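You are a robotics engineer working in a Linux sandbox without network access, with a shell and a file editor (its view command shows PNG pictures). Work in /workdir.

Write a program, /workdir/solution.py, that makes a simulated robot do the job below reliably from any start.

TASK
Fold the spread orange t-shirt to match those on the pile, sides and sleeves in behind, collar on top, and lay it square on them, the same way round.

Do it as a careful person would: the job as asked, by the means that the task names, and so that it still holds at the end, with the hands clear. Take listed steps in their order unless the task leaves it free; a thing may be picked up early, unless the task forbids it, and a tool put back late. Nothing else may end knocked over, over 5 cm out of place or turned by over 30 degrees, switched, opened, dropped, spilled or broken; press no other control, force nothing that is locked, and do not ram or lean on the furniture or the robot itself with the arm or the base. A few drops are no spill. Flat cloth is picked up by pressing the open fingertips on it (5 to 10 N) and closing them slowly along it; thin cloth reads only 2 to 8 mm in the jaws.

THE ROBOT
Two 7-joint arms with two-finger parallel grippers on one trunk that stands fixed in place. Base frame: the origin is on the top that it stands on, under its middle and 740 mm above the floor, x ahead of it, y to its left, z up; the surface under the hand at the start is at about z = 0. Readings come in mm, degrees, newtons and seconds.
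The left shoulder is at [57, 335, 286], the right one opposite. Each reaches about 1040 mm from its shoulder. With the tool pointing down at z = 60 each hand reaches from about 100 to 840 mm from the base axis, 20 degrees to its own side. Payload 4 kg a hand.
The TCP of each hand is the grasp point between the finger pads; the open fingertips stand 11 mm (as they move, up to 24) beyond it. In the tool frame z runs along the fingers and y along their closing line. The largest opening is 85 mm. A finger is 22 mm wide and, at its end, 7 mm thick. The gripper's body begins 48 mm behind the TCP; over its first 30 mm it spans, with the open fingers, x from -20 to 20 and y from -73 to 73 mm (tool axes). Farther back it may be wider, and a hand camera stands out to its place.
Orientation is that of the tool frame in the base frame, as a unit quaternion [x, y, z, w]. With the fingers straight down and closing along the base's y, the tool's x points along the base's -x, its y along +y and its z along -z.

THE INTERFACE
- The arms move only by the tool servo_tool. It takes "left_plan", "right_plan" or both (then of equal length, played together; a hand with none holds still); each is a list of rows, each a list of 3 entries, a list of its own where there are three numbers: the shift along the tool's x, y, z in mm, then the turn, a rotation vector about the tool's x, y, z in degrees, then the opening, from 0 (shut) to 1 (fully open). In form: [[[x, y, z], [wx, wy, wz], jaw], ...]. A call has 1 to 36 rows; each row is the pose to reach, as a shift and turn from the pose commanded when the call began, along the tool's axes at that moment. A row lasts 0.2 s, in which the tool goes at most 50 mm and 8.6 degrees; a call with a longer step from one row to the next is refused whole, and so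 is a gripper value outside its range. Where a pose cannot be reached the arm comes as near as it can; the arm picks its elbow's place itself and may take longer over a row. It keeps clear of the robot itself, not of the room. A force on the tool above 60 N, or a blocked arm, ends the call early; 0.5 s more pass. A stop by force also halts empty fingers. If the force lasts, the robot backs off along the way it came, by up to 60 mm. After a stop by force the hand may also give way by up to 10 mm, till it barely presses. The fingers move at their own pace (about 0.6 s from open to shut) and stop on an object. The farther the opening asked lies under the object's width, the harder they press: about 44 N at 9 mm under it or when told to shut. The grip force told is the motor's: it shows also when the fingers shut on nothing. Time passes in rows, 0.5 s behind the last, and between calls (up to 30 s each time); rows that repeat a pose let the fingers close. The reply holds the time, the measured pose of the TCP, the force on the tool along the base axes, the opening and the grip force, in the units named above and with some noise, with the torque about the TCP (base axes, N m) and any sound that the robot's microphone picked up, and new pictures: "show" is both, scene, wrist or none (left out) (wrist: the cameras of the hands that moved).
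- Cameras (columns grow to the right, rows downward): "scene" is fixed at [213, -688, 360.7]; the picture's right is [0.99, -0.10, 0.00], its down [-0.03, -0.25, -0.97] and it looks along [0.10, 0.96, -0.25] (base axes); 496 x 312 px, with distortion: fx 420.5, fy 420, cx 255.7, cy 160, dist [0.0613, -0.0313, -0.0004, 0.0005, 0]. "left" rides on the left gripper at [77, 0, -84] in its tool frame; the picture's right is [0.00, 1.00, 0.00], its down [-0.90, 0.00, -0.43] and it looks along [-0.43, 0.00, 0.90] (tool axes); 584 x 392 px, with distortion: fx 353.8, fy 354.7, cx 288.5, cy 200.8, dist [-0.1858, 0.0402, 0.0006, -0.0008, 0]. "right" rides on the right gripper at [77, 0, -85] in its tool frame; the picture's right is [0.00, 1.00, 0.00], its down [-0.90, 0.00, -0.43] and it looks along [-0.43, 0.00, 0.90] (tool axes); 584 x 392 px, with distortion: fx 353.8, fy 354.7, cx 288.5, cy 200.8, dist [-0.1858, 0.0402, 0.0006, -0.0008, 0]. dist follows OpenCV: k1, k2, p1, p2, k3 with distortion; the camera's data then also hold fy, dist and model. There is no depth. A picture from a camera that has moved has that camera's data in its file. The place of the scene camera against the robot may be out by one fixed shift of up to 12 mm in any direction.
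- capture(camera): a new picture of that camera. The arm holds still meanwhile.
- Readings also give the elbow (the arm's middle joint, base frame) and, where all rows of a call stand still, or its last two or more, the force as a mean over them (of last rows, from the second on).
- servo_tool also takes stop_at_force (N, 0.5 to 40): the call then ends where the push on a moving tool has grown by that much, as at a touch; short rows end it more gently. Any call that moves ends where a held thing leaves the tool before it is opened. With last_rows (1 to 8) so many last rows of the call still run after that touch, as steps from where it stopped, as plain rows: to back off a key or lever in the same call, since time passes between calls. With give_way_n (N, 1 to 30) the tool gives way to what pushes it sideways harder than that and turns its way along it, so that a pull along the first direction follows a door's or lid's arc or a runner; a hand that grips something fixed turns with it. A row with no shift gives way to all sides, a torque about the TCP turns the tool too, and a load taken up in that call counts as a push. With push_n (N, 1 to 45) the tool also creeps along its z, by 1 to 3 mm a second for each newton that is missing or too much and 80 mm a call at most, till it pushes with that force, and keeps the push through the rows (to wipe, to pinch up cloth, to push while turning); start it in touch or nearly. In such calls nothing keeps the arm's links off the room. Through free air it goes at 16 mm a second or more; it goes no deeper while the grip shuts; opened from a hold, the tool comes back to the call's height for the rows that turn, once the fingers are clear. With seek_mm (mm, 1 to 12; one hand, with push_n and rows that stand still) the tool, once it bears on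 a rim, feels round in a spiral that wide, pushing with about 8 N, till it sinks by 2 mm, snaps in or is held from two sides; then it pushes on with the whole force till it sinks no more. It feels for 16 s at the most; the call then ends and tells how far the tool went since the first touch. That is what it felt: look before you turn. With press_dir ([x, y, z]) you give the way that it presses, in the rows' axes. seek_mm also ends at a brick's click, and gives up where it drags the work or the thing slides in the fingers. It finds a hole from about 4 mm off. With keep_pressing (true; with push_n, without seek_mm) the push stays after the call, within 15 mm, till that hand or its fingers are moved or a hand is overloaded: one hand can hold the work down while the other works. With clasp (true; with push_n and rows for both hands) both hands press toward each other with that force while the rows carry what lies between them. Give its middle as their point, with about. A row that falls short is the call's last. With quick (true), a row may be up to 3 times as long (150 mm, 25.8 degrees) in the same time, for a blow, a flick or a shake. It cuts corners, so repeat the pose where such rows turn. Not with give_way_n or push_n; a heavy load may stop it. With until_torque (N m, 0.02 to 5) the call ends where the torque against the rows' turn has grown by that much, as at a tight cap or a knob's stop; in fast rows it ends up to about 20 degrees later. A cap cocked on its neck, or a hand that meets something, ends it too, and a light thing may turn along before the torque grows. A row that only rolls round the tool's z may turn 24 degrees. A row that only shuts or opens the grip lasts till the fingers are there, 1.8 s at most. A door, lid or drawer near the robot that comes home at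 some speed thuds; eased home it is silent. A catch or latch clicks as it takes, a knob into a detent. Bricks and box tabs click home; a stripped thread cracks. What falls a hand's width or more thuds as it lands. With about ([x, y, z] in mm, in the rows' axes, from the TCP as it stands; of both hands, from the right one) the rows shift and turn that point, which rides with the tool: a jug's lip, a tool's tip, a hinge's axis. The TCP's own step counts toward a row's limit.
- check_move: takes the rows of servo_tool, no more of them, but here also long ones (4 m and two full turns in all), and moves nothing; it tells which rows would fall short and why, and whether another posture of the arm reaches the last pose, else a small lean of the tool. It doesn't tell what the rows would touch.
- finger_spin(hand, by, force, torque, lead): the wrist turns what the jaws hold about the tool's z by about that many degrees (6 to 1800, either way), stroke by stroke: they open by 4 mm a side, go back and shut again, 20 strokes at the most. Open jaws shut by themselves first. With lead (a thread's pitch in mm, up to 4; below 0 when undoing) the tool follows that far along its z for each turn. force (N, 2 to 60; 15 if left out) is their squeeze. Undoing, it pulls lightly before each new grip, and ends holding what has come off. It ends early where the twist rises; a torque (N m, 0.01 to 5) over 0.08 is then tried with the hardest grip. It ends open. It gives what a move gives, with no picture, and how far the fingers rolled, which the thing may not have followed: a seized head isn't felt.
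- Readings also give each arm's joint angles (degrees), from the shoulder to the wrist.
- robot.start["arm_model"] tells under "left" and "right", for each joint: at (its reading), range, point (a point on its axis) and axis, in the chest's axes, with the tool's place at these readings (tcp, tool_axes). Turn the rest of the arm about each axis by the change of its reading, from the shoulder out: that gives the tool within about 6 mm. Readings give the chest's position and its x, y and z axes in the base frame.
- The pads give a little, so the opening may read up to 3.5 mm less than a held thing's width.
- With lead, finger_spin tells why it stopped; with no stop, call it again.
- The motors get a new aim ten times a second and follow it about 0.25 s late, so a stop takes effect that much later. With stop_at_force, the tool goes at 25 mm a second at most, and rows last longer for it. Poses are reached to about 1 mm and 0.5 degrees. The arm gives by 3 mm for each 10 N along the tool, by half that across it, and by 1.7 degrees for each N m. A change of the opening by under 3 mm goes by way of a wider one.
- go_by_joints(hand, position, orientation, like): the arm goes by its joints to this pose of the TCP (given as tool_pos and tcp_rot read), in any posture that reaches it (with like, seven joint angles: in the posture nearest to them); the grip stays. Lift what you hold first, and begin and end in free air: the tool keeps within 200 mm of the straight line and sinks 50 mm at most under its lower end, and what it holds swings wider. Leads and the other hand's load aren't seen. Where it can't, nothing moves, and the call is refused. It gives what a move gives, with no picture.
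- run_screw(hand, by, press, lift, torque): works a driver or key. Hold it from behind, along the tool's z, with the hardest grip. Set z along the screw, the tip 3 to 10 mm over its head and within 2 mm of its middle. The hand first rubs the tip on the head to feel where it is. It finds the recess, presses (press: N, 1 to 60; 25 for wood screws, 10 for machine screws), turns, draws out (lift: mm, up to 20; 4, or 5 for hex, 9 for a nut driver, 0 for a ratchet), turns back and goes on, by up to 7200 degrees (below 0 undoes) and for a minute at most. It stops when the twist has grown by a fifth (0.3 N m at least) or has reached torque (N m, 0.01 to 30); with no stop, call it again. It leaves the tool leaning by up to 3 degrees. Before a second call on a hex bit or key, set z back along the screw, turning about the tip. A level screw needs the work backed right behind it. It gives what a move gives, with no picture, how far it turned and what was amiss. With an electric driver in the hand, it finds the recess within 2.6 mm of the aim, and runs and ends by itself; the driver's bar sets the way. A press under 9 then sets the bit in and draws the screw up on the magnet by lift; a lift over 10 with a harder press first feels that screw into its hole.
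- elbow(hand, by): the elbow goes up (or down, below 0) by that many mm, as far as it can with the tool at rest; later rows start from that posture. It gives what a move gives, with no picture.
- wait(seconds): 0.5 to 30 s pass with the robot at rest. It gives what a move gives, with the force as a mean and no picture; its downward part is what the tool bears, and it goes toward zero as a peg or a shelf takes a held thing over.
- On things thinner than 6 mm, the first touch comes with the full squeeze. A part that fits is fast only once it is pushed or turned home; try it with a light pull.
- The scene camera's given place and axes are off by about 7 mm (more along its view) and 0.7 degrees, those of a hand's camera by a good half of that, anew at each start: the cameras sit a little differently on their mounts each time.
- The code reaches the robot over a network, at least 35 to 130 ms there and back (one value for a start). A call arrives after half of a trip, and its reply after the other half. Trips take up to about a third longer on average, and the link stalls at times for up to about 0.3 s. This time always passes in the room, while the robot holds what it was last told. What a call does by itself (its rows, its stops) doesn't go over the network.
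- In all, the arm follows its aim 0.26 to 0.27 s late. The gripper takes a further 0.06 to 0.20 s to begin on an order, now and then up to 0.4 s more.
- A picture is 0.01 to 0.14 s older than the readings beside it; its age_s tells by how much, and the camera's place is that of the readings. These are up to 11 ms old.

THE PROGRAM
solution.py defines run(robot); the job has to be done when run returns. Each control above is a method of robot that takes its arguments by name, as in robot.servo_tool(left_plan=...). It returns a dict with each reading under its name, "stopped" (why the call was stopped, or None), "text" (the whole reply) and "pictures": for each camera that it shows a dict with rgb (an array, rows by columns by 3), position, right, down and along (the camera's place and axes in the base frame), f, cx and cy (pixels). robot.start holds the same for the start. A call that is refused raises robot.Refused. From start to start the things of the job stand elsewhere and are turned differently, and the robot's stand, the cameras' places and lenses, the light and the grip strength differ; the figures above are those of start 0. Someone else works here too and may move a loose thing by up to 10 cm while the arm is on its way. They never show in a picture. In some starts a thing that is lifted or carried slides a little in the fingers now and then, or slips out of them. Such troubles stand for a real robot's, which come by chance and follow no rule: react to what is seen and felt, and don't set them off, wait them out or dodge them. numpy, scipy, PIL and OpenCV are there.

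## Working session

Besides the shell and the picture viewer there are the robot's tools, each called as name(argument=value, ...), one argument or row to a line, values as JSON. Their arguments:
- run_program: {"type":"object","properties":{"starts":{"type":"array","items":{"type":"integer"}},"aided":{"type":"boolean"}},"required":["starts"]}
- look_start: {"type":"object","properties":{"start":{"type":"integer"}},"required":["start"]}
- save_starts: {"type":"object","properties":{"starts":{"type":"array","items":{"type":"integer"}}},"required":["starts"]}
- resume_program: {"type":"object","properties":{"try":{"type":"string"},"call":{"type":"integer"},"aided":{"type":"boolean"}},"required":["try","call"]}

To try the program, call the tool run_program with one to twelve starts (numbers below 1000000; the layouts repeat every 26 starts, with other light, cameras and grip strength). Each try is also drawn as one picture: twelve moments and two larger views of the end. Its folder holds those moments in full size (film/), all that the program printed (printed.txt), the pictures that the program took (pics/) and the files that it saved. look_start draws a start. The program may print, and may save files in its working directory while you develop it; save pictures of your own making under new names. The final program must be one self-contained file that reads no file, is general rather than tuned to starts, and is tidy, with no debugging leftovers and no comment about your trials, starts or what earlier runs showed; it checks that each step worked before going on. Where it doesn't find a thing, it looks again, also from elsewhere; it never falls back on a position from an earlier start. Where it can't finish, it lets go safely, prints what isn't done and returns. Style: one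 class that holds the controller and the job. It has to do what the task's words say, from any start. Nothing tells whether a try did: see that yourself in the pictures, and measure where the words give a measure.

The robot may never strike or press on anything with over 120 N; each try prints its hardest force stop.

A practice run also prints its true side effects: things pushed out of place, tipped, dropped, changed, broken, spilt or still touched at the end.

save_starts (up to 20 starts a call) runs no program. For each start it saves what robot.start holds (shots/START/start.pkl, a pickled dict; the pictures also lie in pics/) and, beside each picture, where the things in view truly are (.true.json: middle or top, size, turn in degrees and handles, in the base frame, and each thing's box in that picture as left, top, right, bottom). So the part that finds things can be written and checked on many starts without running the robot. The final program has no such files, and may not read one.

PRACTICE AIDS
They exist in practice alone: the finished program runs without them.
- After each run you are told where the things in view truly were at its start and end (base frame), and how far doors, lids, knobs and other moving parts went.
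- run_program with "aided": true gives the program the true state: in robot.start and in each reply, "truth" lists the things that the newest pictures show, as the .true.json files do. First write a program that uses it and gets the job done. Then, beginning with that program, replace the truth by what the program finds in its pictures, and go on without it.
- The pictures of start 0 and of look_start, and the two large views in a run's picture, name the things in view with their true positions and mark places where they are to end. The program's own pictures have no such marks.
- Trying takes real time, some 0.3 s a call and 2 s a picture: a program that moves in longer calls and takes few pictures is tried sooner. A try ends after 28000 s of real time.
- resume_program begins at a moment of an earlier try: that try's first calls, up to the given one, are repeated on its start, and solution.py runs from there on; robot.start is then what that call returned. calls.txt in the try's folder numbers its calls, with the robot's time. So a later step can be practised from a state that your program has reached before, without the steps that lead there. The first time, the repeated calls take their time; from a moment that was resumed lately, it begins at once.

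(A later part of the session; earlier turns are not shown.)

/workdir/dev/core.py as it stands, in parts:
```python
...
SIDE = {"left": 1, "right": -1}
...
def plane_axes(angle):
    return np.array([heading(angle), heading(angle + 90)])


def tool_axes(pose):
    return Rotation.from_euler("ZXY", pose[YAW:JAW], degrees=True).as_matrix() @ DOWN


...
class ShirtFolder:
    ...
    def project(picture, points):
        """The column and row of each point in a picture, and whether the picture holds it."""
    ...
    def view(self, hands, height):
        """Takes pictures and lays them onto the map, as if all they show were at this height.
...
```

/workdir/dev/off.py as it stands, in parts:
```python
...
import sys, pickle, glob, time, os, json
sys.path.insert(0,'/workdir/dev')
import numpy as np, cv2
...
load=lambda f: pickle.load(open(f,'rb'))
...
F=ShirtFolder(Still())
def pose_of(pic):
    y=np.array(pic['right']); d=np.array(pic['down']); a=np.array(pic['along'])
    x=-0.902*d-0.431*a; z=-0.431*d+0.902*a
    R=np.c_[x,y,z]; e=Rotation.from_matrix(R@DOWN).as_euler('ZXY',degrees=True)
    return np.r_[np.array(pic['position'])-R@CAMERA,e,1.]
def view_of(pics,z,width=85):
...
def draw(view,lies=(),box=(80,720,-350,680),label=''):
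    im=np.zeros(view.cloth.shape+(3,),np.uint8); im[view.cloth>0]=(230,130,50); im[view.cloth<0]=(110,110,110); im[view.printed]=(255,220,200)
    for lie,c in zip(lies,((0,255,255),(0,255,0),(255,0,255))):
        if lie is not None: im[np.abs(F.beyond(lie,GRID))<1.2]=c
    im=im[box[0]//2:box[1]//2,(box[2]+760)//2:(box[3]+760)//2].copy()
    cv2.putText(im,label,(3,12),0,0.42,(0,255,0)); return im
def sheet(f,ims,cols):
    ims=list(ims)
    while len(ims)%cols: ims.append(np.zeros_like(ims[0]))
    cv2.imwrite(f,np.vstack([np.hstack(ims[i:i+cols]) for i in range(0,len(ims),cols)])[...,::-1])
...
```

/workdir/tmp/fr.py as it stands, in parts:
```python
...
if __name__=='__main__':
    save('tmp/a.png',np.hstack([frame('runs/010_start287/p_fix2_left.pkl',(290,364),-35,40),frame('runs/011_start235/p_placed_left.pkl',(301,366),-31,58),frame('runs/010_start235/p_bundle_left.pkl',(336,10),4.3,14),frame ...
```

```bash
cd /workdir; for s in 313 315 316 321 323 324; do echo == $s; grep -A2 -m1 "ODD\|STOP" runs/012_start$s/log.txt | cut -c1-330; done; echo; grep -v "^   " runs/012_start312/log.txt | head -12; grep -v "^   " runs/012_start319/log.txt | head -9; grep -B12 -m1 "ODD" runs/012_start313/log.txt | cut -c1-150
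```

```text
== 313
   play t=43.9 rows=15 gap=228   ODD ['left hand out of reach, approached as far as the arm can: row 9 (row 9: the arm would meet the other arm; short by 34.0 mm and 3.0 degrees)']
       r [538.4,-154.3,157.,-179.7,0.,0.2] Fz 0.6 w 42.0 gf 0.0 [-125,-55,-104,85,-54,81,23]
       l [297.,-0.2,173.9,203.4,0.,-16.3] Fz 0.7 w 41.4 gf 0.1 [26,29,-25,101,-4,58,-69]
== 315
   play t=48.0 rows=18 gap=217   ODD ['left hand out of reach, approached as far as the arm can: row 12 (row 12: the arm would meet the other arm; short by 10.0 mm and 0.0 degrees)']
       r [504.8,-231.4,128.8,-183.,-0.5,0.2] Fz 0.2 w 36.2 gf 0.0 [-128,-54,-103,99,-55,74,35]
       l [204.7,-67.2,126.1,205.4,-0.1,-19.9] Fz -0.2 w 36.1 gf 0.0 [13,60,-79,105,47,59,-130]
== 316
   play t=64.9 rows=17 gap=231   ODD ['left hand out of reach, approached as far as the arm can: row 11 (row 11: the arm would meet the other arm; short by 38.0 mm and 0.0 degrees)']
       r [513.5,-200.,128.9,-179.7,-0.1,0.5] Fz 0.6 w 35.6 gf 0.1 [-126,-56,-103,96,-56,76,34]
       l [221.9,-41.4,130.5,209.3,0.1,-20.] Fz 0.6 w 36.4 gf 0.0 [7,69,-92,109,57,69,-141]
== 321
   play t=15.2 rows=17 gap=67   ODD ['right hand out of reach, approached as far as the arm can: row 15 (row 15: the arm would meet the other arm; short by 27.0 mm and 0.0 degrees)']
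       l [458.6,234.7,128.1,193.9,0.5,0.1] Fz -0.3 w 36.3 gf 0.1 [-125,-47,-106,108,-51,66,24]
       r [155.,161.5,129.9,-194.6,0.1,-19.8] Fz 0.1 w 36.4 gf 0.1 [-81,-54,-114,89,-64,87,-37]
== 323
   play t=45.8 rows=17 gap=265   ODD ['left hand out of reach, approached as far as the arm can: row 10 (row 10: the arm would meet the other arm; short by 33.0 mm and 3.0 degrees)']
       r [537.7,-192.5,127.2,-174.5,-0.3,-0.1] Fz 0.2 w 36.1 gf 0.0 [-129,-57,-105,90,-56,78,36]
       l [270.8,-23.2,148.6,211.7,0.,-18.4] Fz 0.0 w 37.2 gf 0.1 [5,80,-107,105,65,88,-146]
== 324
   play t=51.6 rows=17 gap=215   ODD ['left hand out of reach, approached as far as the arm can: row 11 (row 11: the arm would meet the other arm; short by 20.0 mm and 0.0 degrees)']
       r [527.,-159.,125.7,-169.9,-0.2,-0.1] Fz 0.0 w 36.3 gf 0.0 [-126,-55,-109,90,-53,75,34]
       l [248.,-61.,130.2,219.2,0.,-19.9] Fz 0.0 w 35.4 gf 0.2 [8,78,-101,106,68,79,-155]

VIEW 1 t=2.4 real=6 ['left', 'right'] 3.0
VIEW 2 t=9.0 real=17 ['left', 'right'] 3.0
FIND_OUTLINE -> [116.6,-76.2,13.8,300.,300.,500.]
SURVEY -> [335.5,455.]
VIEW 3 t=18.9 real=32 ['left', 'right'] 3.0
STRAY 12.0 0
UNMOVED -> False
VIEW 4 t=24.3 real=43 ['left', 'right'] 3.0
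FIND_OUTLINE -> [116.,-78.3,13.8,300.,300.,500.]
VIEW 5 t=28.5 real=52 ['left', 'right'] 3.0
STRAY 12.0 0
UNMOVED -> False
VIEW 1 t=2.4 real=6 ['left', 'right'] 3.0
VIEW 2 t=8.6 real=17 ['left', 'right'] 3.0
FIND_OUTLINE -> [68.,-1.1,15.5,300.,300.,500.]
SURVEY -> [365.5,468.3]
VIEW 3 t=18.4 real=32 ['left', 'right'] 3.0
STRAY 12.0 0
UNMOVED -> False
VIEW 4 t=23.9 real=41 ['left', 'right'] 3.0
FIND_OUTLINE -> [68.1,-3.4,15.9,300.,300.,500.]
       l [542.7,32.,36.6,180.2,-20.,-0.1] Fz -0.2 w 3.7 gf 38.0 [34,61,-13,62,27,74,-54]
       r [244.7,-32.2,35.1,-151.4,-26.,-8.2] Fz -0.3 w 3.5 gf 8.9 [-106,-59,-115,124,-76,81,69]
   play t=37.2 rows=9 gap=2   
       l [544.,2.9,131.7,180.2,-20.,-0.1] Fz 0.5 w 21.6 gf 0.0 [37,57,-13,51,25,88,-50]
       r [252.8,-60.5,130.,-151.4,-25.9,-8.2] Fz -0.4 w 21.3 gf 0.0 [-104,-47,-104,122,-61,86,62]
   play t=39.9 rows=10 gap=3   
       l [481.6,170.3,363.,179.8,-0.1,-0.] Fz 1.0 w 85.2 gf 0.0 [6,21,-22,72,8,88,-27]
       r [479.9,-169.7,357.9,-179.9,-0.1,0.] Fz -0.1 w 85.3 gf 0.0 [-119,-43,-86,73,-45,105,20]
VIEW 4 t=39.9 real=525 ['left', 'right'] 3.0
FIND_OUTLINE -> [112.4,-0.8,0.2,88.5,300.,500.]
STRAY 22.0 0
FOLD -> None
   play t=43.9 rows=15 gap=228   ODD ['left hand out of reach, approached as far as the arm can: row 9 (row 9: the arm would meet the other arm; short
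```

```bash
cd /workdir; for s in 312 313 315 316 317 318 319 320 321 322 323 324; do echo -n "$s "; awk '/^VIEW 2 /{exit} /^       [lr] /{printf "%s %s  ", $1, $NF}' runs/012_start$s/log.txt; echo; done; for s in 317 318 320 322; do echo == $s; grep -v "^       " runs/012_start$s/log.txt | grep -v "^VIEW\|PINCH -> True\|UNMOVED -> True\|STRAY .* 0$\|FOLD" | awk '/^   play/ && !/ODD|STOP/ {next} {print}' | cut -c1-240; done
```

```text
312 l [-22,-19,-44,106,-13,88,160]  r [-14,-17,-40,106,-11,87,156]  l [-120,-42,-89,72,-43,104,18]  r [-3,23,-37,73,14,89,-32]  
313 l [-8,-16,-37,106,-10,87,153]  r [-60,22,-128,106,17,88,109]  l [1,22,-31,73,11,88,-30]  r [-119,-40,-91,73,-41,102,18]  
315 l [13,-13,-24,106,-5,85,144]  r [-58,23,-127,106,18,88,107]  l [13,20,-12,73,4,88,-23]  r [-120,-41,-90,72,-42,104,18]  
316 l [2,-14,-31,106,-7,86,148]  r [-21,-19,-43,106,-13,88,160]  l [7,20,-20,73,7,88,-26]  r [-120,-41,-89,72,-43,104,18]  
317 l [-71,18,-132,106,13,87,116]  r [1,-14,-32,106,-7,86,148]  l [-120,-37,-98,73,-37,100,14]  r [7,20,-21,73,7,88,-27]  
318 l [-22,-19,-44,106,-13,88,160]  r [3,-14,-30,106,-7,86,149]  l [-120,-41,-88,72,-43,104,18]  r [9,20,-20,73,7,88,-28]  
319 l [-67,19,-131,107,15,86,114]  r [35,-12,-7,107,-2,85,138]  l [-120,-38,-96,71,-39,101,15]  r [26,19,7,74,-2,87,-19]  
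320 l [2,-14,-31,106,-7,86,148]  r [109,-21,42,108,14,88,110]  l [6,20,-23,73,8,88,-28]  r [64,32,78,76,-31,96,9]  
321 l [-71,18,-133,107,14,86,116]  r [-28,-21,-46,106,-15,89,164]  l [-121,-37,-98,71,-37,100,13]  r [-120,-44,-84,72,-46,107,21]  
322 l [-73,17,-133,106,13,86,118]  r [-7,-16,-36,106,-9,87,152]  l [-120,-35,-100,72,-35,99,12]  r [2,22,-30,73,10,88,-30]  
323 l [-4,-15,-35,106,-8,86,151]  r [-21,-19,-44,106,-13,88,159]  l [2,21,-28,73,10,88,-29]  r [-120,-42,-88,72,-44,105,19]  
324 l [-4,-15,-35,106,-8,86,151]  r [-69,19,-132,106,14,87,115]  l [2,21,-28,73,10,88,-29]  r [-120,-37,-97,72,-38,101,14]  
== 317
FIND_OUTLINE -> [69.,-42.7,23.3,300.,300.,500.]
SURVEY -> [285.7,559.]
   play t=17.0 rows=17 gap=31   ODD ['right hand out of reach, approached as far as the arm can: row 16 (row 16: the arm would meet the other arm; short by 32.0 mm and 0.0 degrees)']
FIND_OUTLINE -> [68.9,-43.6,24.1,88.4,300.,500.]
FIND_OUTLINE -> [71.1,-44.5,24.2,88.3,88.3,500.]
FIND_OUTLINE -> [234.2,19.3,30.3,88.1,88.1,223.]
FIND_OUTLINE -> [160.,463.6,32.8,86.5,86.5,218.4]
READ_PILE -> True
SLIDE -> [571.5,20.2,180.1,88.1,88.1,223.]
FIND_OUTLINE -> [568.5,8.1,174.7,85.9,85.9,225.1]
STRAY 12.0 20
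FIND_PRINT -> [158.7,463.2,33.3,90.,90.,212.]
LAY_ON_PILE -> True
FIND_PRINT -> [175.,459.8,37.8,85.9,85.9,225.1]
CHECK_STACK -> None
END t 202.6 real 2065 shirt [175.,459.8,37.8,85.9,85.9,225.1] pile [165.3,464.2,32.8,90.,90.,212.] [254.3,521.7] mount [-2.8,-3.1,0.] [3.1,1.6,-0.]
== 318
FIND_OUTLINE -> [95.8,7.3,14.2,300.,300.,500.]
SURVEY -> [293.8,545.6]
UNMOVED -> False
FIND_OUTLINE -> [95.2,4.5,14.1,300.,300.,500.]
FIND_OUTLINE -> [94.5,4.6,14.8,87.5,300.,500.]
FIND_OUTLINE -> [97.,5.7,14.4,87.4,87.4,500.]
FIND_OUTLINE -> [235.9,39.2,17.3,86.1,86.1,227.4]
FIND_OUTLINE -> [143.1,539.6,-11.4,88.3,88.3,220.1]
READ_PILE -> True
SLIDE -> [573.2,9.3,174.6,86.1,86.1,227.4]
FIND_OUTLINE -> [564.8,-3.7,168.3,84.8,84.8,228.2]
FIND_PRINT -> [144.8,538.2,-10.9,90.,90.,212.]
LAY_ON_PILE -> True
FIND_PRINT -> [149.3,530.2,-10.4,84.8,84.8,228.2]
CHECK_STACK -> None
END t 223.5 real 2069 shirt [149.3,530.2,-10.4,84.8,84.8,228.2] pile [148.2,534.7,-11.4,90.,90.,212.] [252.1,513.8] mount [-0.7,-4.4,-0.] [2.7,-0.8,-0.]
== 320
FIND_OUTLINE -> [78.6,-117.8,13.7,300.,300.,500.]
SURVEY -> [378.8,312.1]
FIND_OUTLINE -> [75.3,-116.4,14.8,94.8,300.,500.]
FIND_OUTLINE -> [75.9,-112.7,14.4,90.6,90.6,500.]
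FIND_OUTLINE -> [244.8,-64.4,11.1,91.3,91.3,219.1]
FIND_OUTLINE -> [278.6,268.6,18.,87.1,87.1,215.9]
READ_PILE -> True
SLIDE -> [569.5,6.7,178.2,91.3,91.3,219.1]
FIND_OUTLINE -> [570.9,-8.,171.7,89.2,89.2,220.5]
FIND_PRINT -> [279.4,267.9,18.,90.,90.,212.]
LAY_ON_PILE -> True
FIND_PRINT -> [280.8,275.6,18.5,89.2,89.2,220.5]
CHECK_STACK -> None
END t 188.5 real 1957 shirt [280.8,275.6,18.5,89.2,89.2,220.5] pile [283.9,267.2,18.,90.,90.,212.] [384.7,300.] mount [-1.8,3.3,-0.] [6.4,5.9,-0.]
== 322
FIND_OUTLINE -> [52.3,30.6,1.6,300.,300.,500.]
SURVEY -> [291.,533.9]
FIND_OUTLINE -> [52.3,29.9,1.9,85.9,300.,500.]
FIND_OUTLINE -> [53.6,27.6,1.3,89.4,89.4,500.]
FIND_OUTLINE -> [241.5,39.1,-0.1,89.5,89.5,221.6]
FIND_OUTLINE -> [132.5,534.6,-13.7,87.6,87.6,218.5]
READ_PILE -> True
SLIDE -> [570.2,9.,174.3,89.5,89.5,221.6]
FIND_OUTLINE -> [561.8,-11.8,165.6,88.2,88.2,225.4]
FIND_PRINT -> [136.,531.5,-13.2,90.,90.,212.]
LAY_ON_PILE -> True
FIND_PRINT -> [139.5,523.1,-11.7,88.2,88.2,225.4]
CHECK_STACK -> None
END t 189.5 real 2038 shirt [139.5,523.1,-11.7,88.2,88.2,225.4] pile [137.7,530.2,-13.7,90.,90.,212.] [240.7,505.1] mount [1.7,-3.9,0.] [1.2,0.4,-0.]
```

```bash
cd /workdir; cat >> dev/off.py <<'E'
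def replay(f,height=None):
    d=load(f); F.robot.pics=d['pics']; F.pose=d['pose']; F.reply=d['reply']; F.mount_error=d['mount']; F.shirt=d['shirt']; F.pile=d['pile']
    return F.view(list(d['pics']),d['height'] if height is None else height),d
def flat(pic,centre,yaw,z,half=(150,130),res=0.8):
    u,v=np.meshgrid(np.arange(-half[0],half[0],res),np.arange(-half[1],half[1],res),indexing='ij')
    P=np.array(centre)+np.dstack([u,v])@plane_axes(yaw); c,r,ok=F.project(pic,np.dstack([P,np.full_like(u,z)]))
    im=cv2.remap(pic['rgb'],c,r,cv2.INTER_CUBIC); im[~ok]=0; return im
def fixed(d,h):
    p=dict(d['pics'][h]); p['position']=p['position']-tool_axes(d['pose'][h])@d['mount'][h]; return p
E
cat > /tmp/t.py <<'E'
import sys; sys.path.insert(0,'/workdir/dev')
from off import *
ims=[];raw=[]
for s in (312,319):
    v,d=replay(f'runs/012_start{s}/v03.pkl'); ims.append(draw(v,[F.shirt],box=(0,640,-300,500)))
    raw+=[cv2.resize(d['pics'][h]['rgb'],(400,320)) for h in SIDE]
sheet('tmp/a.png',[ims[0]]+raw[:2]+[ims[1]]+raw[2:],3)
E
python3 /tmp/t.py
```

```text
(no output)
```

View /workdir/tmp/a.png

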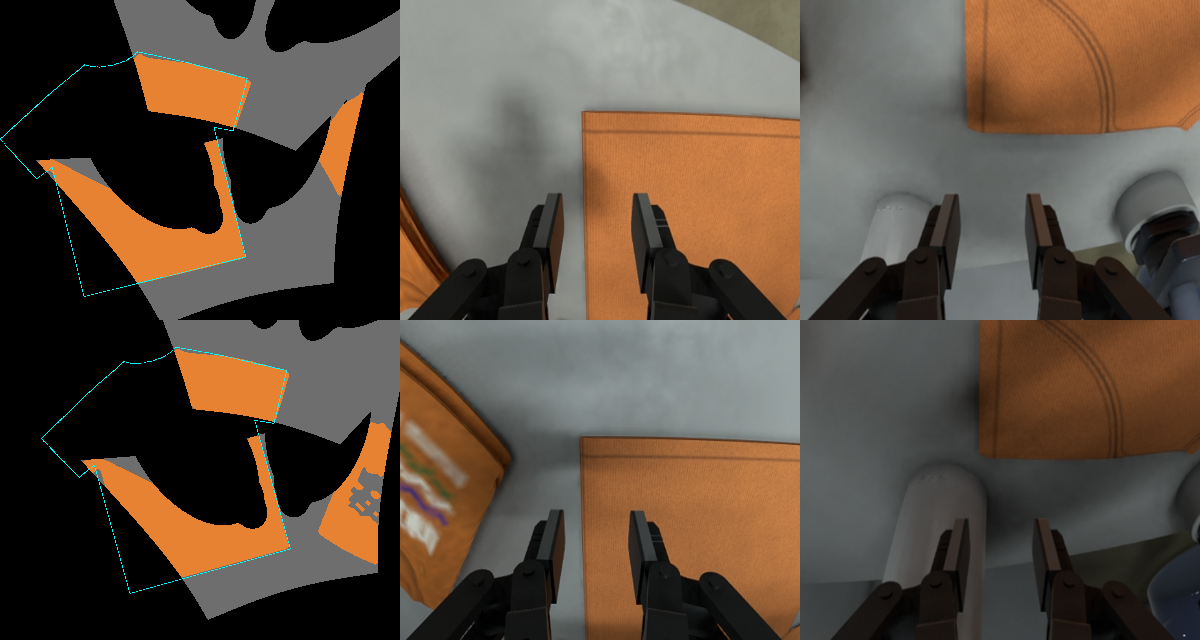

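```bash
cd /workdir; ls; ls dev; cat dev/core.py
```

```text
dev
pics
runs
shots
solution.py
start0
tmp
base.py
clear.py
core.py
e1.py
e2.py
e3.py
e4.py
e5.py
e6.py
e7.py
ed.py
exp.py
fake.py
fk.py
lib6.py
lib7.py
off.py
sim.py
vis.py
where.py
wrap.py
"""Folds a t-shirt that lies spread on its face and lays it, face up, on a pile of folded ones.

Both sides are folded in with their sleeves and the hem is folded up to the collar. The packet is
then slid half round, lifted by its folded end, so that it hangs, and laid down on its other face.

Lengths are in mm and angles in degrees.
A pose is (x, y, z, yaw, roll, pitch, jaw). At yaw the hand's camera looks along heading(yaw); roll
points the fingers along their closing line and pitch points them toward the camera's side.
A lie says how a shirt lies: (x, y, yaw, left, right, end), that is the point between its collar
tips, the direction from there to the hem, and how far from that point its three folds run.
"""
from types import SimpleNamespace

import cv2
import numpy as np
from scipy import ndimage
from scipy.optimize import least_squares
from scipy.spatial.transform import Rotation

Z, YAW, ROLL, PITCH, JAW = 2, 3, 4, 5, 6
TURN, LEFT, RIGHT, END = 2, 3, 4, 5

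# The robot.
SIDE = {"left": 1, "right": -1}
HAND = {1: "left", -1: "right"}
SHOULDER = {hand: np.array([60.0, 330.0 * side, 286.0]) for hand, side in SIDE.items()}
DOWN = np.diag([-1.0, 1.0, -1.0])
OPENING = 85.0
FINGERTIP = 23.5
CAMERA = np.array([77.0, 0.0, -85.0])
SIGHT = np.array([-0.431, 0.0, 0.902])
WRIST = np.array([0.0, 0.0, -310.0])
WRIST_REACH = (285.0, 710.0)
CALL_ROWS = 21
READY_JOINTS = [-20, 22, -40, 88, 15, 78, 125]
# Points of the hand, and how far each keeps from the upright axis through a shoulder.
CLEARANCES = (((0, 0, -20), 105), ((0, 0, -80), 125), (CAMERA, 105), ((0, 0, -160), 135),
              ((0, 0, -240), 135))
LEANS = np.mgrid[-80:81:2, -70:71:2].reshape(2, -1).T.astype(float)
LEAN_AXES = Rotation.from_euler("XY", LEANS, degrees=True).as_matrix() @ DOWN

# The shirt: half of its outline from the neck to the hem, along and across it.
OUTLINE = np.array([(14, 0), (12, 26), (6, 44), (0, 54), (40, 137), (104, 254), (198, 202),
                    (182, 166), (449, 166)], float)
SLEEVE_TIP, CUFF_CORNER, HEM_CORNER = OUTLINE[5], OUTLINE[6], OUTLINE[8]
SPREAD = (300.0, 300.0, 500.0)
FOLDED = (90.0, 90.0, 228.0)
ON_PILE = (90.0, 90.0, 212.0)
PRINT_AT = 137.0
PRINT_HALF = (66.0, 66.0)
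PACKET_TOP = 18.0
PILE_TOP = 42.0
GRIP_SPAN = 70.0

# The map of the table that pictures are laid onto.
CELL = 2.0
GRID = np.moveaxis(np.mgrid[0:760:CELL, -760:760:CELL], 0, -1)


def heading(angle):
    return np.array([np.cos(np.radians(angle)), np.sin(np.radians(angle))])


def bearing(vector):
    return np.degrees(np.arctan2(vector[1], vector[0]))


def wrapped(angle, around=0.0, period=360.0):
    return around + (angle - around + period / 2) % period - period / 2


def plane_axes(angle):
    return np.array([heading(angle), heading(angle + 90)])


def tool_axes(pose):
    return Rotation.from_euler("ZXY", pose[YAW:JAW], degrees=True).as_matrix() @ DOWN


def shifted(pose, by=(0, 0, 0), jaw=None):
    return np.r_[pose[:3] + by, pose[YAW:JAW], pose[JAW] if jaw is None else jaw]


def point_on(lie, along, across=0.0):
    return lie[:2] + np.array([along, across]) @ plane_axes(lie[TURN])


def middle_of(lie):
    return point_on(lie, min(lie[END], HEM_CORNER[0]) / 2)


def lie_at(point, along, yaw, folds):
    """The lie whose middle line passes through point, that far from the collar."""
    return np.r_[point - along * heading(yaw), yaw, folds]


def arch(x, power):
    """Falls from 1 at x = 0 to 0 at |x| = 1; under a circle, it leaves held cloth slack."""
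    return (1 - min(abs(x), 1.0) ** power) ** (1 / power)


class ShirtFolder:
    def __init__(self, robot):
        self.robot = robot
        self.reply = None
        self.pose = {hand: np.array([0, 0, 0, 130 * side, 0, 0, 1.0]) for hand, side in SIDE.items()}
        self.read(robot.start)
        self.holding = set()
        self.mount_error = {hand: np.zeros(3) for hand in SIDE}
        self.rim_distance = self.outline_distances()
        self.shirt = None
        self.pile = None
        self.pile_print = None
        self.pile_side = 1

    # ---------------------------------------------------------------- moving

    def read(self, reply):
        self.reply = reply
        for hand, pose in self.pose.items():
            axes = Rotation.from_quat(reply[hand + "_tcp_rot"]).as_matrix()
            yaw, roll, pitch = Rotation.from_matrix(axes @ DOWN).as_euler("ZXY", degrees=True)
            self.pose[hand] = np.r_[reply[hand + "_tool_pos"], wrapped(yaw, pose[YAW]), roll, pitch,
                                    pose[JAW]]

    def gripping(self):
        return {hand for hand in self.holding if self.reply[hand + "_gripper_width"] > 1.0}

    def rows_through(self, paths, step, jaw_step):
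        """Cuts the hands' paths, in step with each other, into rows that the arms accept."""
        hands = list(paths)
        rows = [np.array([self.pose[hand] for hand in hands])]
        for goal in np.stack([paths[hand] for hand in hands], axis=1):
            change = np.abs(goal - rows[-1])
            turn = np.hypot(change[:, YAW] + change[:, PITCH], change[:, ROLL])
            count = max(np.linalg.norm(change[:, :3], axis=1).max() / step, turn.max() / 8.2,
                        change[:, JAW].max() / jaw_step, 1)
            rows += list(np.linspace(rows[-1], goal, int(np.ceil(count - 1e-6)) + 1)[1:])
        return dict(zip(hands, np.stack(rows[1:], axis=1)))

    def play(self, paths, step=45.0, jaw_step=1.0, **options):
        """Sends the paths to the arms until a call is stopped; gives the rows it cut them into."""
        rows = self.rows_through(paths, step, jaw_step)
        origin = dict(self.pose)
        total = len(next(iter(rows.values())))
        for first in range(0, total, CALL_ROWS):
            plans = {}
            for hand in rows:
                axes = tool_axes(origin[hand]).T
                part = rows[hand][first:first + CALL_ROWS]
                plans[hand + "_plan"] = [
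                    [(axes @ (pose[:3] - origin[hand][:3])).tolist(),
                     Rotation.from_matrix(axes @ tool_axes(pose)).as_rotvec(degrees=True).tolist(),
                     float(np.clip(pose[JAW], 0, 1))] for pose in part]
                origin[hand] = self.pose[hand] = part[-1]
            self.read(self.robot.servo_tool(**plans, **options))
            if self.reply["stopped"] or self.gaps(rows)[:first + CALL_ROWS][-1] > 18:
                break
        return rows

    def gaps(self, rows):
        """How far the hands are from each row, with a degree counting as 2 mm."""
        return np.max([np.linalg.norm((rows[hand] - self.pose[hand]) * [1, 1, 1, 2, 2, 2, 0], axis=1)
                       for hand in rows], axis=0)

    def move(self, paths, step=45.0, jaw_step=1.0):
        """Takes the hands along their paths. Gives what is left of them if the cloth slips."""
        paths = {hand: list(path) + [path[-1]] for hand, path in paths.items()}
        for _ in range(3):
            rows = self.play(paths, step, jaw_step)
            gaps = self.gaps(rows)
            paths = {hand: rows[hand][min(np.argmin(gaps) + 1, len(gaps) - 2):] for hand in rows}
            if self.gripping() != self.holding:
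                self.holding = self.gripping()
                return paths
            if gaps[-1] < 8:
                return None
            if self.reply["stopped"]:
                raise RuntimeError(f"the arms were stopped ({self.reply['stopped']})")
        if gaps[-1] > 30:
            raise RuntimeError("the arms cannot reach where they are needed")
        return None

    def move_on(self, paths, step):
        """Takes the hands to the ends of their paths, even if one of them loses the cloth."""
        while paths:
            paths = self.move(paths, step)

    def travel(self, *stops):
        """Moves empty hands through the stops, clear above the cloth; a stop has a pose per hand."""
        risen = {hand: shifted(self.pose[hand], (0, 0, max(0, 125 - self.pose[hand][Z]))) for hand in stops[0]}
        self.move({hand: [stop[hand] for stop in (risen, *stops)] for hand in risen})

    def reaching(self, hand, tip, yaw, lean=(0, 0), jaw=0.0, roll_weight=1.0):
        """The pose with the fingertips at tip, as near to the wanted lean as the arm has room for.

        lean is the level direction that the fingers point in, as long as their angle from plumb.
        """
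        turn = Rotation.from_euler("z", yaw, degrees=True).as_matrix()
        axes = turn @ LEAN_AXES
        centres = tip - FINGERTIP * axes[:, :, 2]
        forward, sideways = plane_axes(yaw) @ np.asarray(lean, float)
        cost = np.hypot(roll_weight * (LEANS[:, 0] - sideways), LEANS[:, 1] + forward)

        def from_column(point, owner):
            return np.linalg.norm((centres + axes @ np.asarray(point) - SHOULDER[owner])[:, :2], axis=1)

        reach = np.linalg.norm(centres + axes @ WRIST - SHOULDER[hand], axis=1)
        cost += np.abs(reach - np.clip(reach, *WRIST_REACH))
        cost += np.maximum(0, 210 - from_column(WRIST, HAND[-SIDE[hand]]))
        for point, gap in CLEARANCES:
            cost += sum(np.maximum(0, gap - from_column(point, owner)) for owner in SIDE)
        best = np.argmin(cost)
        lowest_edge = (0, 0, 11 * abs(axes[best, 2, 0]))
        return np.r_[centres[best] + lowest_edge, yaw, LEANS[best], jaw]

    def resting(self, hand):
        side = SIDE[hand]
        return np.array([430, 340 * side, 330, 130 * side, 0, 0, 1.0])

    def unwind(self):
        """Puts each wrist at the end of its range from which it can turn the camera outward."""
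        for hand, side in SIDE.items():
            if self.reply[hand + "_joint angles"][6] < 0:
                pose = np.array([450, 300 * side, 300, 30 * side, 0, 0, 1.0])
                self.read(self.robot.go_by_joints(
                    hand=hand, position=pose[:3].tolist(), like=READY_JOINTS,
                    orientation=Rotation.from_matrix(tool_axes(pose)).as_quat().tolist()))

    # ---------------------------------------------------------------- handling cloth

    def pushing(self, hand, force):
        return {"push_n": force, "press_dir": (-tool_axes(self.pose[hand])[2]).tolist()}

    def press(self, hand, force):
        """Lowers the hand until it bears on what is under it."""
        for _ in range(4):
            self.play({hand: [self.pose[hand]] * 6}, **self.pushing(hand, force))
            if self.reply[hand + "_ft_force"][2] > 0.6 * force:
                return True
        return False

    def edge_grip(self, hand, edge, outward, yaw, opening, lean=(0, 0), floor=0.0, thick=4.0):
        """Plans a pinch with one finger just off the edge and the other one on the cloth."""
        tip = edge - (opening / 2 - 4) * outward
        pose = self.reaching(hand, np.r_[tip, floor + thick], yaw, lean, opening / OPENING, 50.0)
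        draw = -(opening / 2 - 5.5) * outward
        return SimpleNamespace(pose=pose, draw=draw, held=tip + draw, outward=outward, yaw=yaw,
                               lean=np.array([-pose[PITCH], pose[ROLL]]) @ plane_axes(yaw))

    def pinch(self, hand, grip):
        """Presses on the cloth and shuts the fingers so that the inner one stays where it is."""
        for force, deeper in ((7.5, 0.0), (9.5, 6.0)):
            pose = shifted(grip.pose, np.r_[-deeper * grip.outward, 6])
            self.move({hand: [pose]})
            if self.press(hand, force):
                self.play({hand: [shifted(self.pose[hand], np.r_[grip.draw, 0], jaw=0.13)]},
                          jaw_step=0.06, **self.pushing(hand, force))
                self.play({hand: [shifted(self.pose[hand], jaw=0.0)]})
                self.holding.add(hand)
                self.holding = self.gripping()
                if hand in self.holding:
                    return True
            self.move({hand: [shifted(self.pose[hand], (0, 0, 25)), shifted(pose, (0, 0, 25))]})
        return False

    def take(self, grips, height):
        """Pinches the cloth with each hand, if it still lies where it was seen."""
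        hovers = {hand: shifted(grip.pose, (0, 0, 100)) for hand, grip in grips.items()}
        # A hand that crosses over stays on its own side until it is low enough to pass under the other arm.
        waits = {hand: shifted(pose, (0, SIDE[hand] * max(0, -40 - SIDE[hand] * pose[1]), 0))
                 for hand, pose in hovers.items()}
        self.travel(waits, hovers)
        if not self.unmoved(self.view(grips, height)):
            return False
        self.move({hand: [shifted(grip.pose, (0, 0, 30))] for hand, grip in grips.items()})
        if all(self.pinch(hand, grip) for hand, grip in grips.items()):
            return True
        self.let_go(grips)
        return False

    def let_go(self, hands, onward=(0, 0), jaw=0.25):
        """Opens the fingers a little and draws them out, brushing the edge onward."""
        self.holding = set()
        paths = {}
        for hand in hands:
            opened = shifted(self.pose[hand], jaw=max(jaw, self.pose[hand][JAW]))
            drawn = shifted(opened, np.r_[onward, 0] - 28 * tool_axes(opened)[:, 2])
            paths[hand] = [opened, drawn, shifted(drawn, (0, 0, 70))]
        self.move(paths, step=25, jaw_step=0.12)

    def fold_path(self, hand, grip, normal, line, slack, low, end_lean, drag=0.0, roll_weight=1.0):
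        """Poses that carry a pinched edge over to its mirror place across a fold.

        The fold runs where point @ normal equals line. The cloth is first drawn outward by drag.
        """
        radius = grip.held @ normal - line
        swing = 2 * wrapped(bearing(normal) - bearing(grip.outward))
        path = [self.reaching(hand, np.r_[grip.held + drag * t * normal, 4 + 26 * t], grip.yaw, grip.lean)
                for t in (0.25, 0.5, 0.75, 1.0) if drag]
        start = 30.0 if drag else 3.0
        for t in np.linspace(0, 1, 14)[1:]:
            out = np.cos(np.pi * t)
            place = grip.held + (drag - (2 * radius - slack) * (1 - out) / 2) * normal
            height = max(start + (low - start) * t, 0.95 * radius * arch(out, 1.4))
            lean = grip.lean + t * t * (end_lean - grip.lean)
            path.append(self.reaching(hand, np.r_[place, height], grip.yaw + swing * t, lean,
                                      roll_weight=roll_weight))
        return path

    # ---------------------------------------------------------------- seeing

    @staticmethod
    def outline_distances():
        """Signed distances from the spread shirt's outline, per mm, with the collar at [200, 450]."""
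        polygon = np.r_[OUTLINE, OUTLINE[::-1] * [1, -1]] + [200, 450]
        inside = cv2.fillPoly(np.zeros((850, 901), np.uint8), [polygon[:, ::-1].astype(np.int32)], 1)
        return ndimage.distance_transform_edt(1 - inside) - ndimage.distance_transform_edt(inside)
< truncated lines 348-535 >
..._error[hand] = tool_axes(self.pose[hand]).T @ np.r_[error, 0]
            errors.append(error)
        self.shirt[:2] -= np.mean(errors, axis=0)
        return self.other_cloth(inward)

    def other_cloth(self, view):
        """The middle of the largest orange patch beside the shirt, or None."""
        labels, _ = ndimage.label((view.cloth > 0) & (self.beyond(self.shirt, GRID) > 15))
        sizes = np.bincount(labels.ravel())[1:] * CELL ** 2
        if sizes.size and sizes.max() > 3000:
            return GRID[labels == np.argmax(sizes) + 1].mean(axis=0)
        return None

    def find_pile(self, hint):
        """Finds the pile by its outline; the print gives the top shirt's place and direction."""
        spots = [(x, y * side) for side in (self.pile_side, -self.pile_side)
                 for x, y in ((330, 400), (260, 600))]
        for spot in spots if hint is None else [hint] + spots:
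            for _ in range(3):
                self.pile_side = 1 if spot[1] > 0 else -1
                view = self.look_at(spot, PILE_TOP)
                centre = self.other_cloth(view)
                if centre is None:
                    break
                if np.linalg.norm(centre - spot) < 50:
                    if self.read_pile(view, centre):
                        return
                    centre = centre + (30, 0)
                spot = centre
        raise RuntimeError("the pile cannot be found")

    def read_pile(self, view, centre):
        lie = self.find_outline(view, lie_at(centre, ON_PILE[2] / 2, 0.0, ON_PILE), 40.0)
        if lie is None:
            return False
        ink = GRID[view.printed & (self.beyond(lie, GRID) < -12)]
        if len(ink) * CELL ** 2 < 1000:
            return False
        axes = plane_axes(lie[TURN])
        spot = np.percentile(ink @ axes.T, [2, 98], axis=0).mean(axis=0) @ axes
        yaw = lie[TURN] + (0 if (spot - middle_of(lie)) @ axes[0] > 0 else 180)
        self.pile = lie_at(spot, PRINT_AT, wrapped(yaw), ON_PILE)
        self.pile_print = self.cut_out(view.tint, spot, yaw, PRINT_HALF)
        return True

    # ---------------------------------------------------------------- folding

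    def fold_line(self, fold):
        """The outward normal of a fold, and how far along that normal it is to run."""
        normal = heading(self.shirt[TURN] + {LEFT: 90, RIGHT: -90, END: 0}[fold])
        return normal, self.shirt[:2] @ normal + FOLDED[fold - LEFT]

    def side_plan(self, fold):
        """The hand on that side takes the side seam at the hem, the other one the cuff."""
        side = 1 if fold == LEFT else -1
        normal, line = self.fold_line(fold)
        cuff = (CUFF_CORNER - SLEEVE_TIP) / np.linalg.norm(CUFF_CORNER - SLEEVE_TIP)
        holds = ((HAND[side], HEM_CORNER - (16, 0), np.array([0, 1.0]), 2.0, 0.0, 20.0),
                 (HAND[-side], SLEEVE_TIP + 40 * cuff, np.array([-cuff[1], cuff[0]]), 13.0, 20.0, 18.0))
        grips, paths = {}, {}
        for hand, edge, outward, slack, pitch, lean in holds:
            outward = outward * [1, side] @ plane_axes(self.shirt[TURN])
            yaw = wrapped(bearing(outward) + 90, 180 * SIDE[hand], 180)
            grips[hand] = self.edge_grip(hand, point_on(self.shirt, *edge * [1, side]), outward, yaw, 36.0,
                                         pitch * heading(yaw))
            paths[hand] = self.fold_path(hand, grips[hand], normal, line, slack, 18.0,
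                                         lean * normal - pitch * heading(self.shirt[TURN]))
        return grips, paths, np.zeros(2)

    def hem_plan(self, fold):
        """Both hands take the hem and first draw the shirt out to where the arms have room."""
        normal, line = self.fold_line(fold)
        drag = np.clip(380 - point_on(self.shirt, FOLDED[2] / 2)[0], 40, 230)
        grips, paths = {}, {}
        for hand, side in SIDE.items():
            inward = heading(self.shirt[TURN] - 90 * side)
            edge = point_on(self.shirt, HEM_CORNER[0], side * (GRIP_SPAN - 2))
            grips[hand] = self.edge_grip(hand, edge, normal, self.shirt[TURN] + 90 * side, 38.0, 22 * inward,
                                         thick=8.0)
            paths[hand] = self.fold_path(hand, grips[hand], normal, line, -10.0, 24.0,
                                         22 * inward + 10 * normal, drag, roll_weight=0.25)
        return grips, paths, drag * normal

    def fold(self, fold):
        """Makes one of the three folds with both hands, and tucks in what is left sticking out."""
        for _ in range(4):
            grips, paths, drag = (self.hem_plan if fold == END else self.side_plan)(fold)
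            if self.take(grips, 3.0):
                break
            self.find_shirt(self.shirt)
        else:
            raise RuntimeError("the cloth cannot be pinched")
        self.move_on(paths, 35.0)
        self.let_go(SIDE, -20 * self.fold_line(fold)[0])
        self.shirt[:2] += drag
        for tucks in range(4):
            folds = np.where(np.arange(LEFT, END + 1) == fold, FOLDED, self.shirt[LEFT:])
            view = self.find_shirt(np.r_[self.shirt[:LEFT], folds])
            stray = self.strays(view, np.r_[self.shirt[:LEFT], folds], 22.0)
            if len(stray) * CELL ** 2 < 500:
                return
            if tucks == 3 or not self.tuck(stray, folds):
                break
        if len(stray) * CELL ** 2 > 4000:
            raise RuntimeError("the cloth does not stay folded")

    def tuck(self, stray, folds):
        """Takes the point that sticks out farthest over a fold and lays it where it belongs."""
        lines = [self.fold_line(fold) for fold in (LEFT, RIGHT, END)
                 if folds[fold - LEFT] < SPREAD[fold - LEFT] - 60]
        normal, line = max(lines, key=lambda fold: np.max(stray @ fold[0]) - fold[1])
        over = stray @ normal - line
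        if over.max() < 35:
            return False
        farthest = stray[np.argmax(over)]
        edge = stray[np.linalg.norm(stray - farthest, axis=1) < 20].mean(axis=0)
        edge += ((farthest - edge) @ normal) * normal
        side = 1 if edge[1] > 0 else -1
        hand = HAND[side]
        self.travel({HAND[-side]: self.resting(HAND[-side])})
        grip = self.edge_grip(hand, edge, normal, wrapped(bearing(normal) + 90, 140 * side, 180), 32.0)
        self.travel({hand: shifted(grip.pose, (0, 0, 110))})
        if self.pinch(hand, grip):
            self.move_on({hand: self.fold_path(hand, grip, normal, line, 4.0, 24.0, 20 * normal)}, 30.0)
        self.let_go([hand], -20 * normal)
        return True

    # ---------------------------------------------------------------- turning and stacking

    def free_spot(self):
        """A place ahead of the robot where the packet can turn without touching the pile."""
        for aside in range(20, -121, -10):
            spot = np.array([460.0, aside * self.pile_side])
            way = np.linspace(spot - (90, 0), spot, 4)
            if self.beyond(self.pile, way).min() > 180:
                break
        return spot

    def slide(self, goal, by):
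        """Presses the packet's middle with open fingers and slides it to goal, turning it by so much."""
        side = self.pile_side
        hand = HAND[side]
        centre = middle_of(self.shirt)
        yaw = 140 * side - by / 2
        above = self.reaching(hand, np.r_[centre, PACKET_TOP + 2], yaw, jaw=1.0, roll_weight=50.0)
        self.travel({hand: shifted(above, (0, 0, 110))})
        self.move({hand: [above]})
        if self.press(hand, 5.0):
            height = self.pose[hand][Z] - FINGERTIP
            count = int(max(abs(by) / 7.5, np.linalg.norm(goal - centre) / 20)) + 2
            path = [self.reaching(hand, np.r_[centre + t * (goal - centre), height], yaw + t * by, jaw=1.0,
                                  roll_weight=50.0) for t in np.linspace(0, 1, count)[1:]]
            self.play({hand: path + path[-1:]}, **self.pushing(hand, 5.0))
        self.move({hand: [shifted(self.pose[hand], (0, 0, 30))]})
        return lie_at(goal, self.shirt[END] / 2, self.shirt[TURN] + by, self.shirt[LEFT:])

    def turn_round(self):
        """Brings the face-down packet's folded end toward the robot: turning it over swaps its ends."""
        for _ in range(4):
            goal = self.free_spot()
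            by = wrapped(self.pile[TURN] / 8 - 4 * self.pile_side + 180 - self.shirt[TURN], 60 * self.pile_side)
            if abs(by) < 16 and np.linalg.norm(middle_of(self.shirt) - goal) < 40:
                return
            self.find_shirt(self.slide(goal, by))
        raise RuntimeError("the folded shirt cannot be turned round")

    def carrying(self, hand, yaw, roll):
        """The yaw and lean of a hand on the packet's end. The far arm leans over from its side."""
        side = self.pile_side
        if SIDE[hand] == side:
            return yaw + 270 * side, roll * heading(yaw)
        return yaw - 90 * side, roll * heading(yaw) + 40 * heading(yaw + 90 * side)

    def carry_paths(self, stations):
        """Paths for both hands through stations of (middle of the held end, height, yaw, roll)."""
        return {hand: [self.reaching(hand, np.r_[middle + side * GRIP_SPAN * heading(yaw + 90), height],
                                     *self.carrying(hand, yaw, roll), roll_weight=0.5)
                       for middle, height, yaw, roll in stations] for hand, side in SIDE.items()}

    def lift(self, floor):
        """Pinches the folded end at its corners and lifts it toward the collar until the packet hangs.

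        Gives the stations of the way up and the length that hangs, or None if it was not taken.
        """
        outward = heading(self.shirt[TURN])
        yaw = wrapped(self.shirt[TURN], 0, 180)
        end = point_on(self.shirt, self.shirt[END])
        grips = {}
        for side in (self.pile_side, -self.pile_side):
            hand_yaw, lean = self.carrying(HAND[side], yaw, 0.0)
            grips[HAND[side]] = self.edge_grip(HAND[side], end + side * GRIP_SPAN * heading(yaw + 90), outward,
                                               hand_yaw, 42.0, lean - 7 * outward, floor, thick=14.0)
        if not self.take(grips, floor + PACKET_TOP - 6):
            return None
        held = np.mean([grip.held for grip in grips.values()], axis=0)
        length = (held - self.shirt[:2]) @ outward
        way = [(held - 0.85 * length * t * outward, floor + 8 + (length + 20) * arch(1 - t, 1.4), yaw, 0.0)
               for t in np.linspace(0, 1, 9)]
        return way, length

    def put_back(self, way):
        """Lays the packet down again along the stations that it has come by."""
        self.move_on(self.carry_paths(way[::-1]), 30.0)
        self.let_go(SIDE, jaw=0.35)

    def carry_through(self, stations, way):
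        """Carries the packet through the stations, noting in way those that it has passed."""
        paths = self.carry_paths(stations)
        slipped = self.move(paths, 28.0)
        way += stations[:np.argmin(self.gaps({hand: np.array(paths[hand]) for hand in paths})) + 1]
        return not slipped

    def lay_on_pile(self, rise, length):
        """Hangs the packet over the pile's collar, lowers it and draws it out along the pile."""
        top = PILE_TOP + length + 25
        way = []
        if not self.carry_through(rise[1:] + [(rise[-1][0], max(top, rise[-1][1]), rise[-1][2], 0.0)], way):
            return self.put_back(rise[:1] + way)
        for along in (25.0, 0.0, 50.0):
            over = [(point_on(self.pile, at), top, self.pile[TURN], 0.0) for at in (100.0, along)]
            if not self.carry_through(over, way):
                return self.put_back(rise[:1] + way)
            pile = self.find_print(self.view([HAND[self.pile_side]], PILE_TOP), self.pile)
            if pile is not None:
                break
        else:
            return self.put_back(rise[:1] + way)
        if (np.linalg.norm(middle_of(pile) - middle_of(self.pile)) > 14
                or abs(wrapped(pile[TURN] - self.pile[TURN])) > 5):
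            self.pile = pile
        pile = self.pile
        collar = (ON_PILE[2] - self.shirt[END]) / 2
        down = [(point_on(pile, collar - 12), top, pile[TURN], -10.0)]
        down += [(point_on(pile, collar - 12 + (length + 12) * t), PILE_TOP + 14 + (length - 14) * arch(t, 1.3),
                  pile[TURN], -10 - 15 * t) for t in np.linspace(0, 1, 11)]
        self.move_on(self.carry_paths(down), 25.0)
        self.let_go(SIDE, jaw=0.35)
        self.shirt = np.r_[point_on(pile, collar), pile[TURN], self.shirt[LEFT:]]
        return True

    def check_stack(self):
        """What is amiss with the shirt on the pile, or None."""
        for aside in ((0, 0), (60, 0), (0, -60)):
            view = self.look_at(middle_of(self.pile) + aside, PILE_TOP + 20)
            top = self.find_print(view, self.shirt)
            if top is not None:
                break
        else:
            return "its front does not show on the pile"
        self.shirt = top
        if np.linalg.norm(middle_of(top) - middle_of(self.pile)) > 28:
            return "it lies off the middle of the pile"
        if abs(wrapped(top[TURN] - self.pile[TURN])) > 11:
            return "it lies askew on the pile"
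        if len(self.strays(view, self.pile, 35.0)) * CELL ** 2 > 1000:
            return "it hangs over the pile"
        return None

    def stack(self, hint):
        for _ in range(4):
            self.find_pile(hint)
            self.turn_round()
            taken = self.lift(0.0)
            if taken and self.lay_on_pile(*taken):
                break
            hint = middle_of(self.pile)
            self.find_shirt(self.shirt)
        else:
            raise RuntimeError("the folded shirt cannot be carried to the pile")
        fault = self.check_stack()
        if fault:
            raise RuntimeError("the shirt is folded, but " + fault)

    # ---------------------------------------------------------------- the job

    def work(self):
        self.unwind()
        hint = self.survey()
        if hint is not None and hint[1] < 0:
            self.pile_side = -1
        for fold in (LEFT, RIGHT)[::self.pile_side] + (END,):
            self.fold(fold)
        self.stack(hint)

    def withdraw(self):
        """Sets down whatever is still held and takes the hands clear."""
        if self.holding:
            self.move_on({hand: [shifted(self.pose[hand], (0, 0, min(0, PILE_TOP + 50 - self.pose[hand][Z])))]
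                          for hand in self.holding}, 25.0)
        if self.holding or min(pose[Z] for pose in self.pose.values()) < 200:
            self.let_go(SIDE)

    def run(self):
        for step in (self.work, self.withdraw):
            try:
                step()
            except (RuntimeError, self.robot.Refused) as problem:
                print("Not done:", problem)


def run(robot):
    ShirtFolder(robot).run()
```

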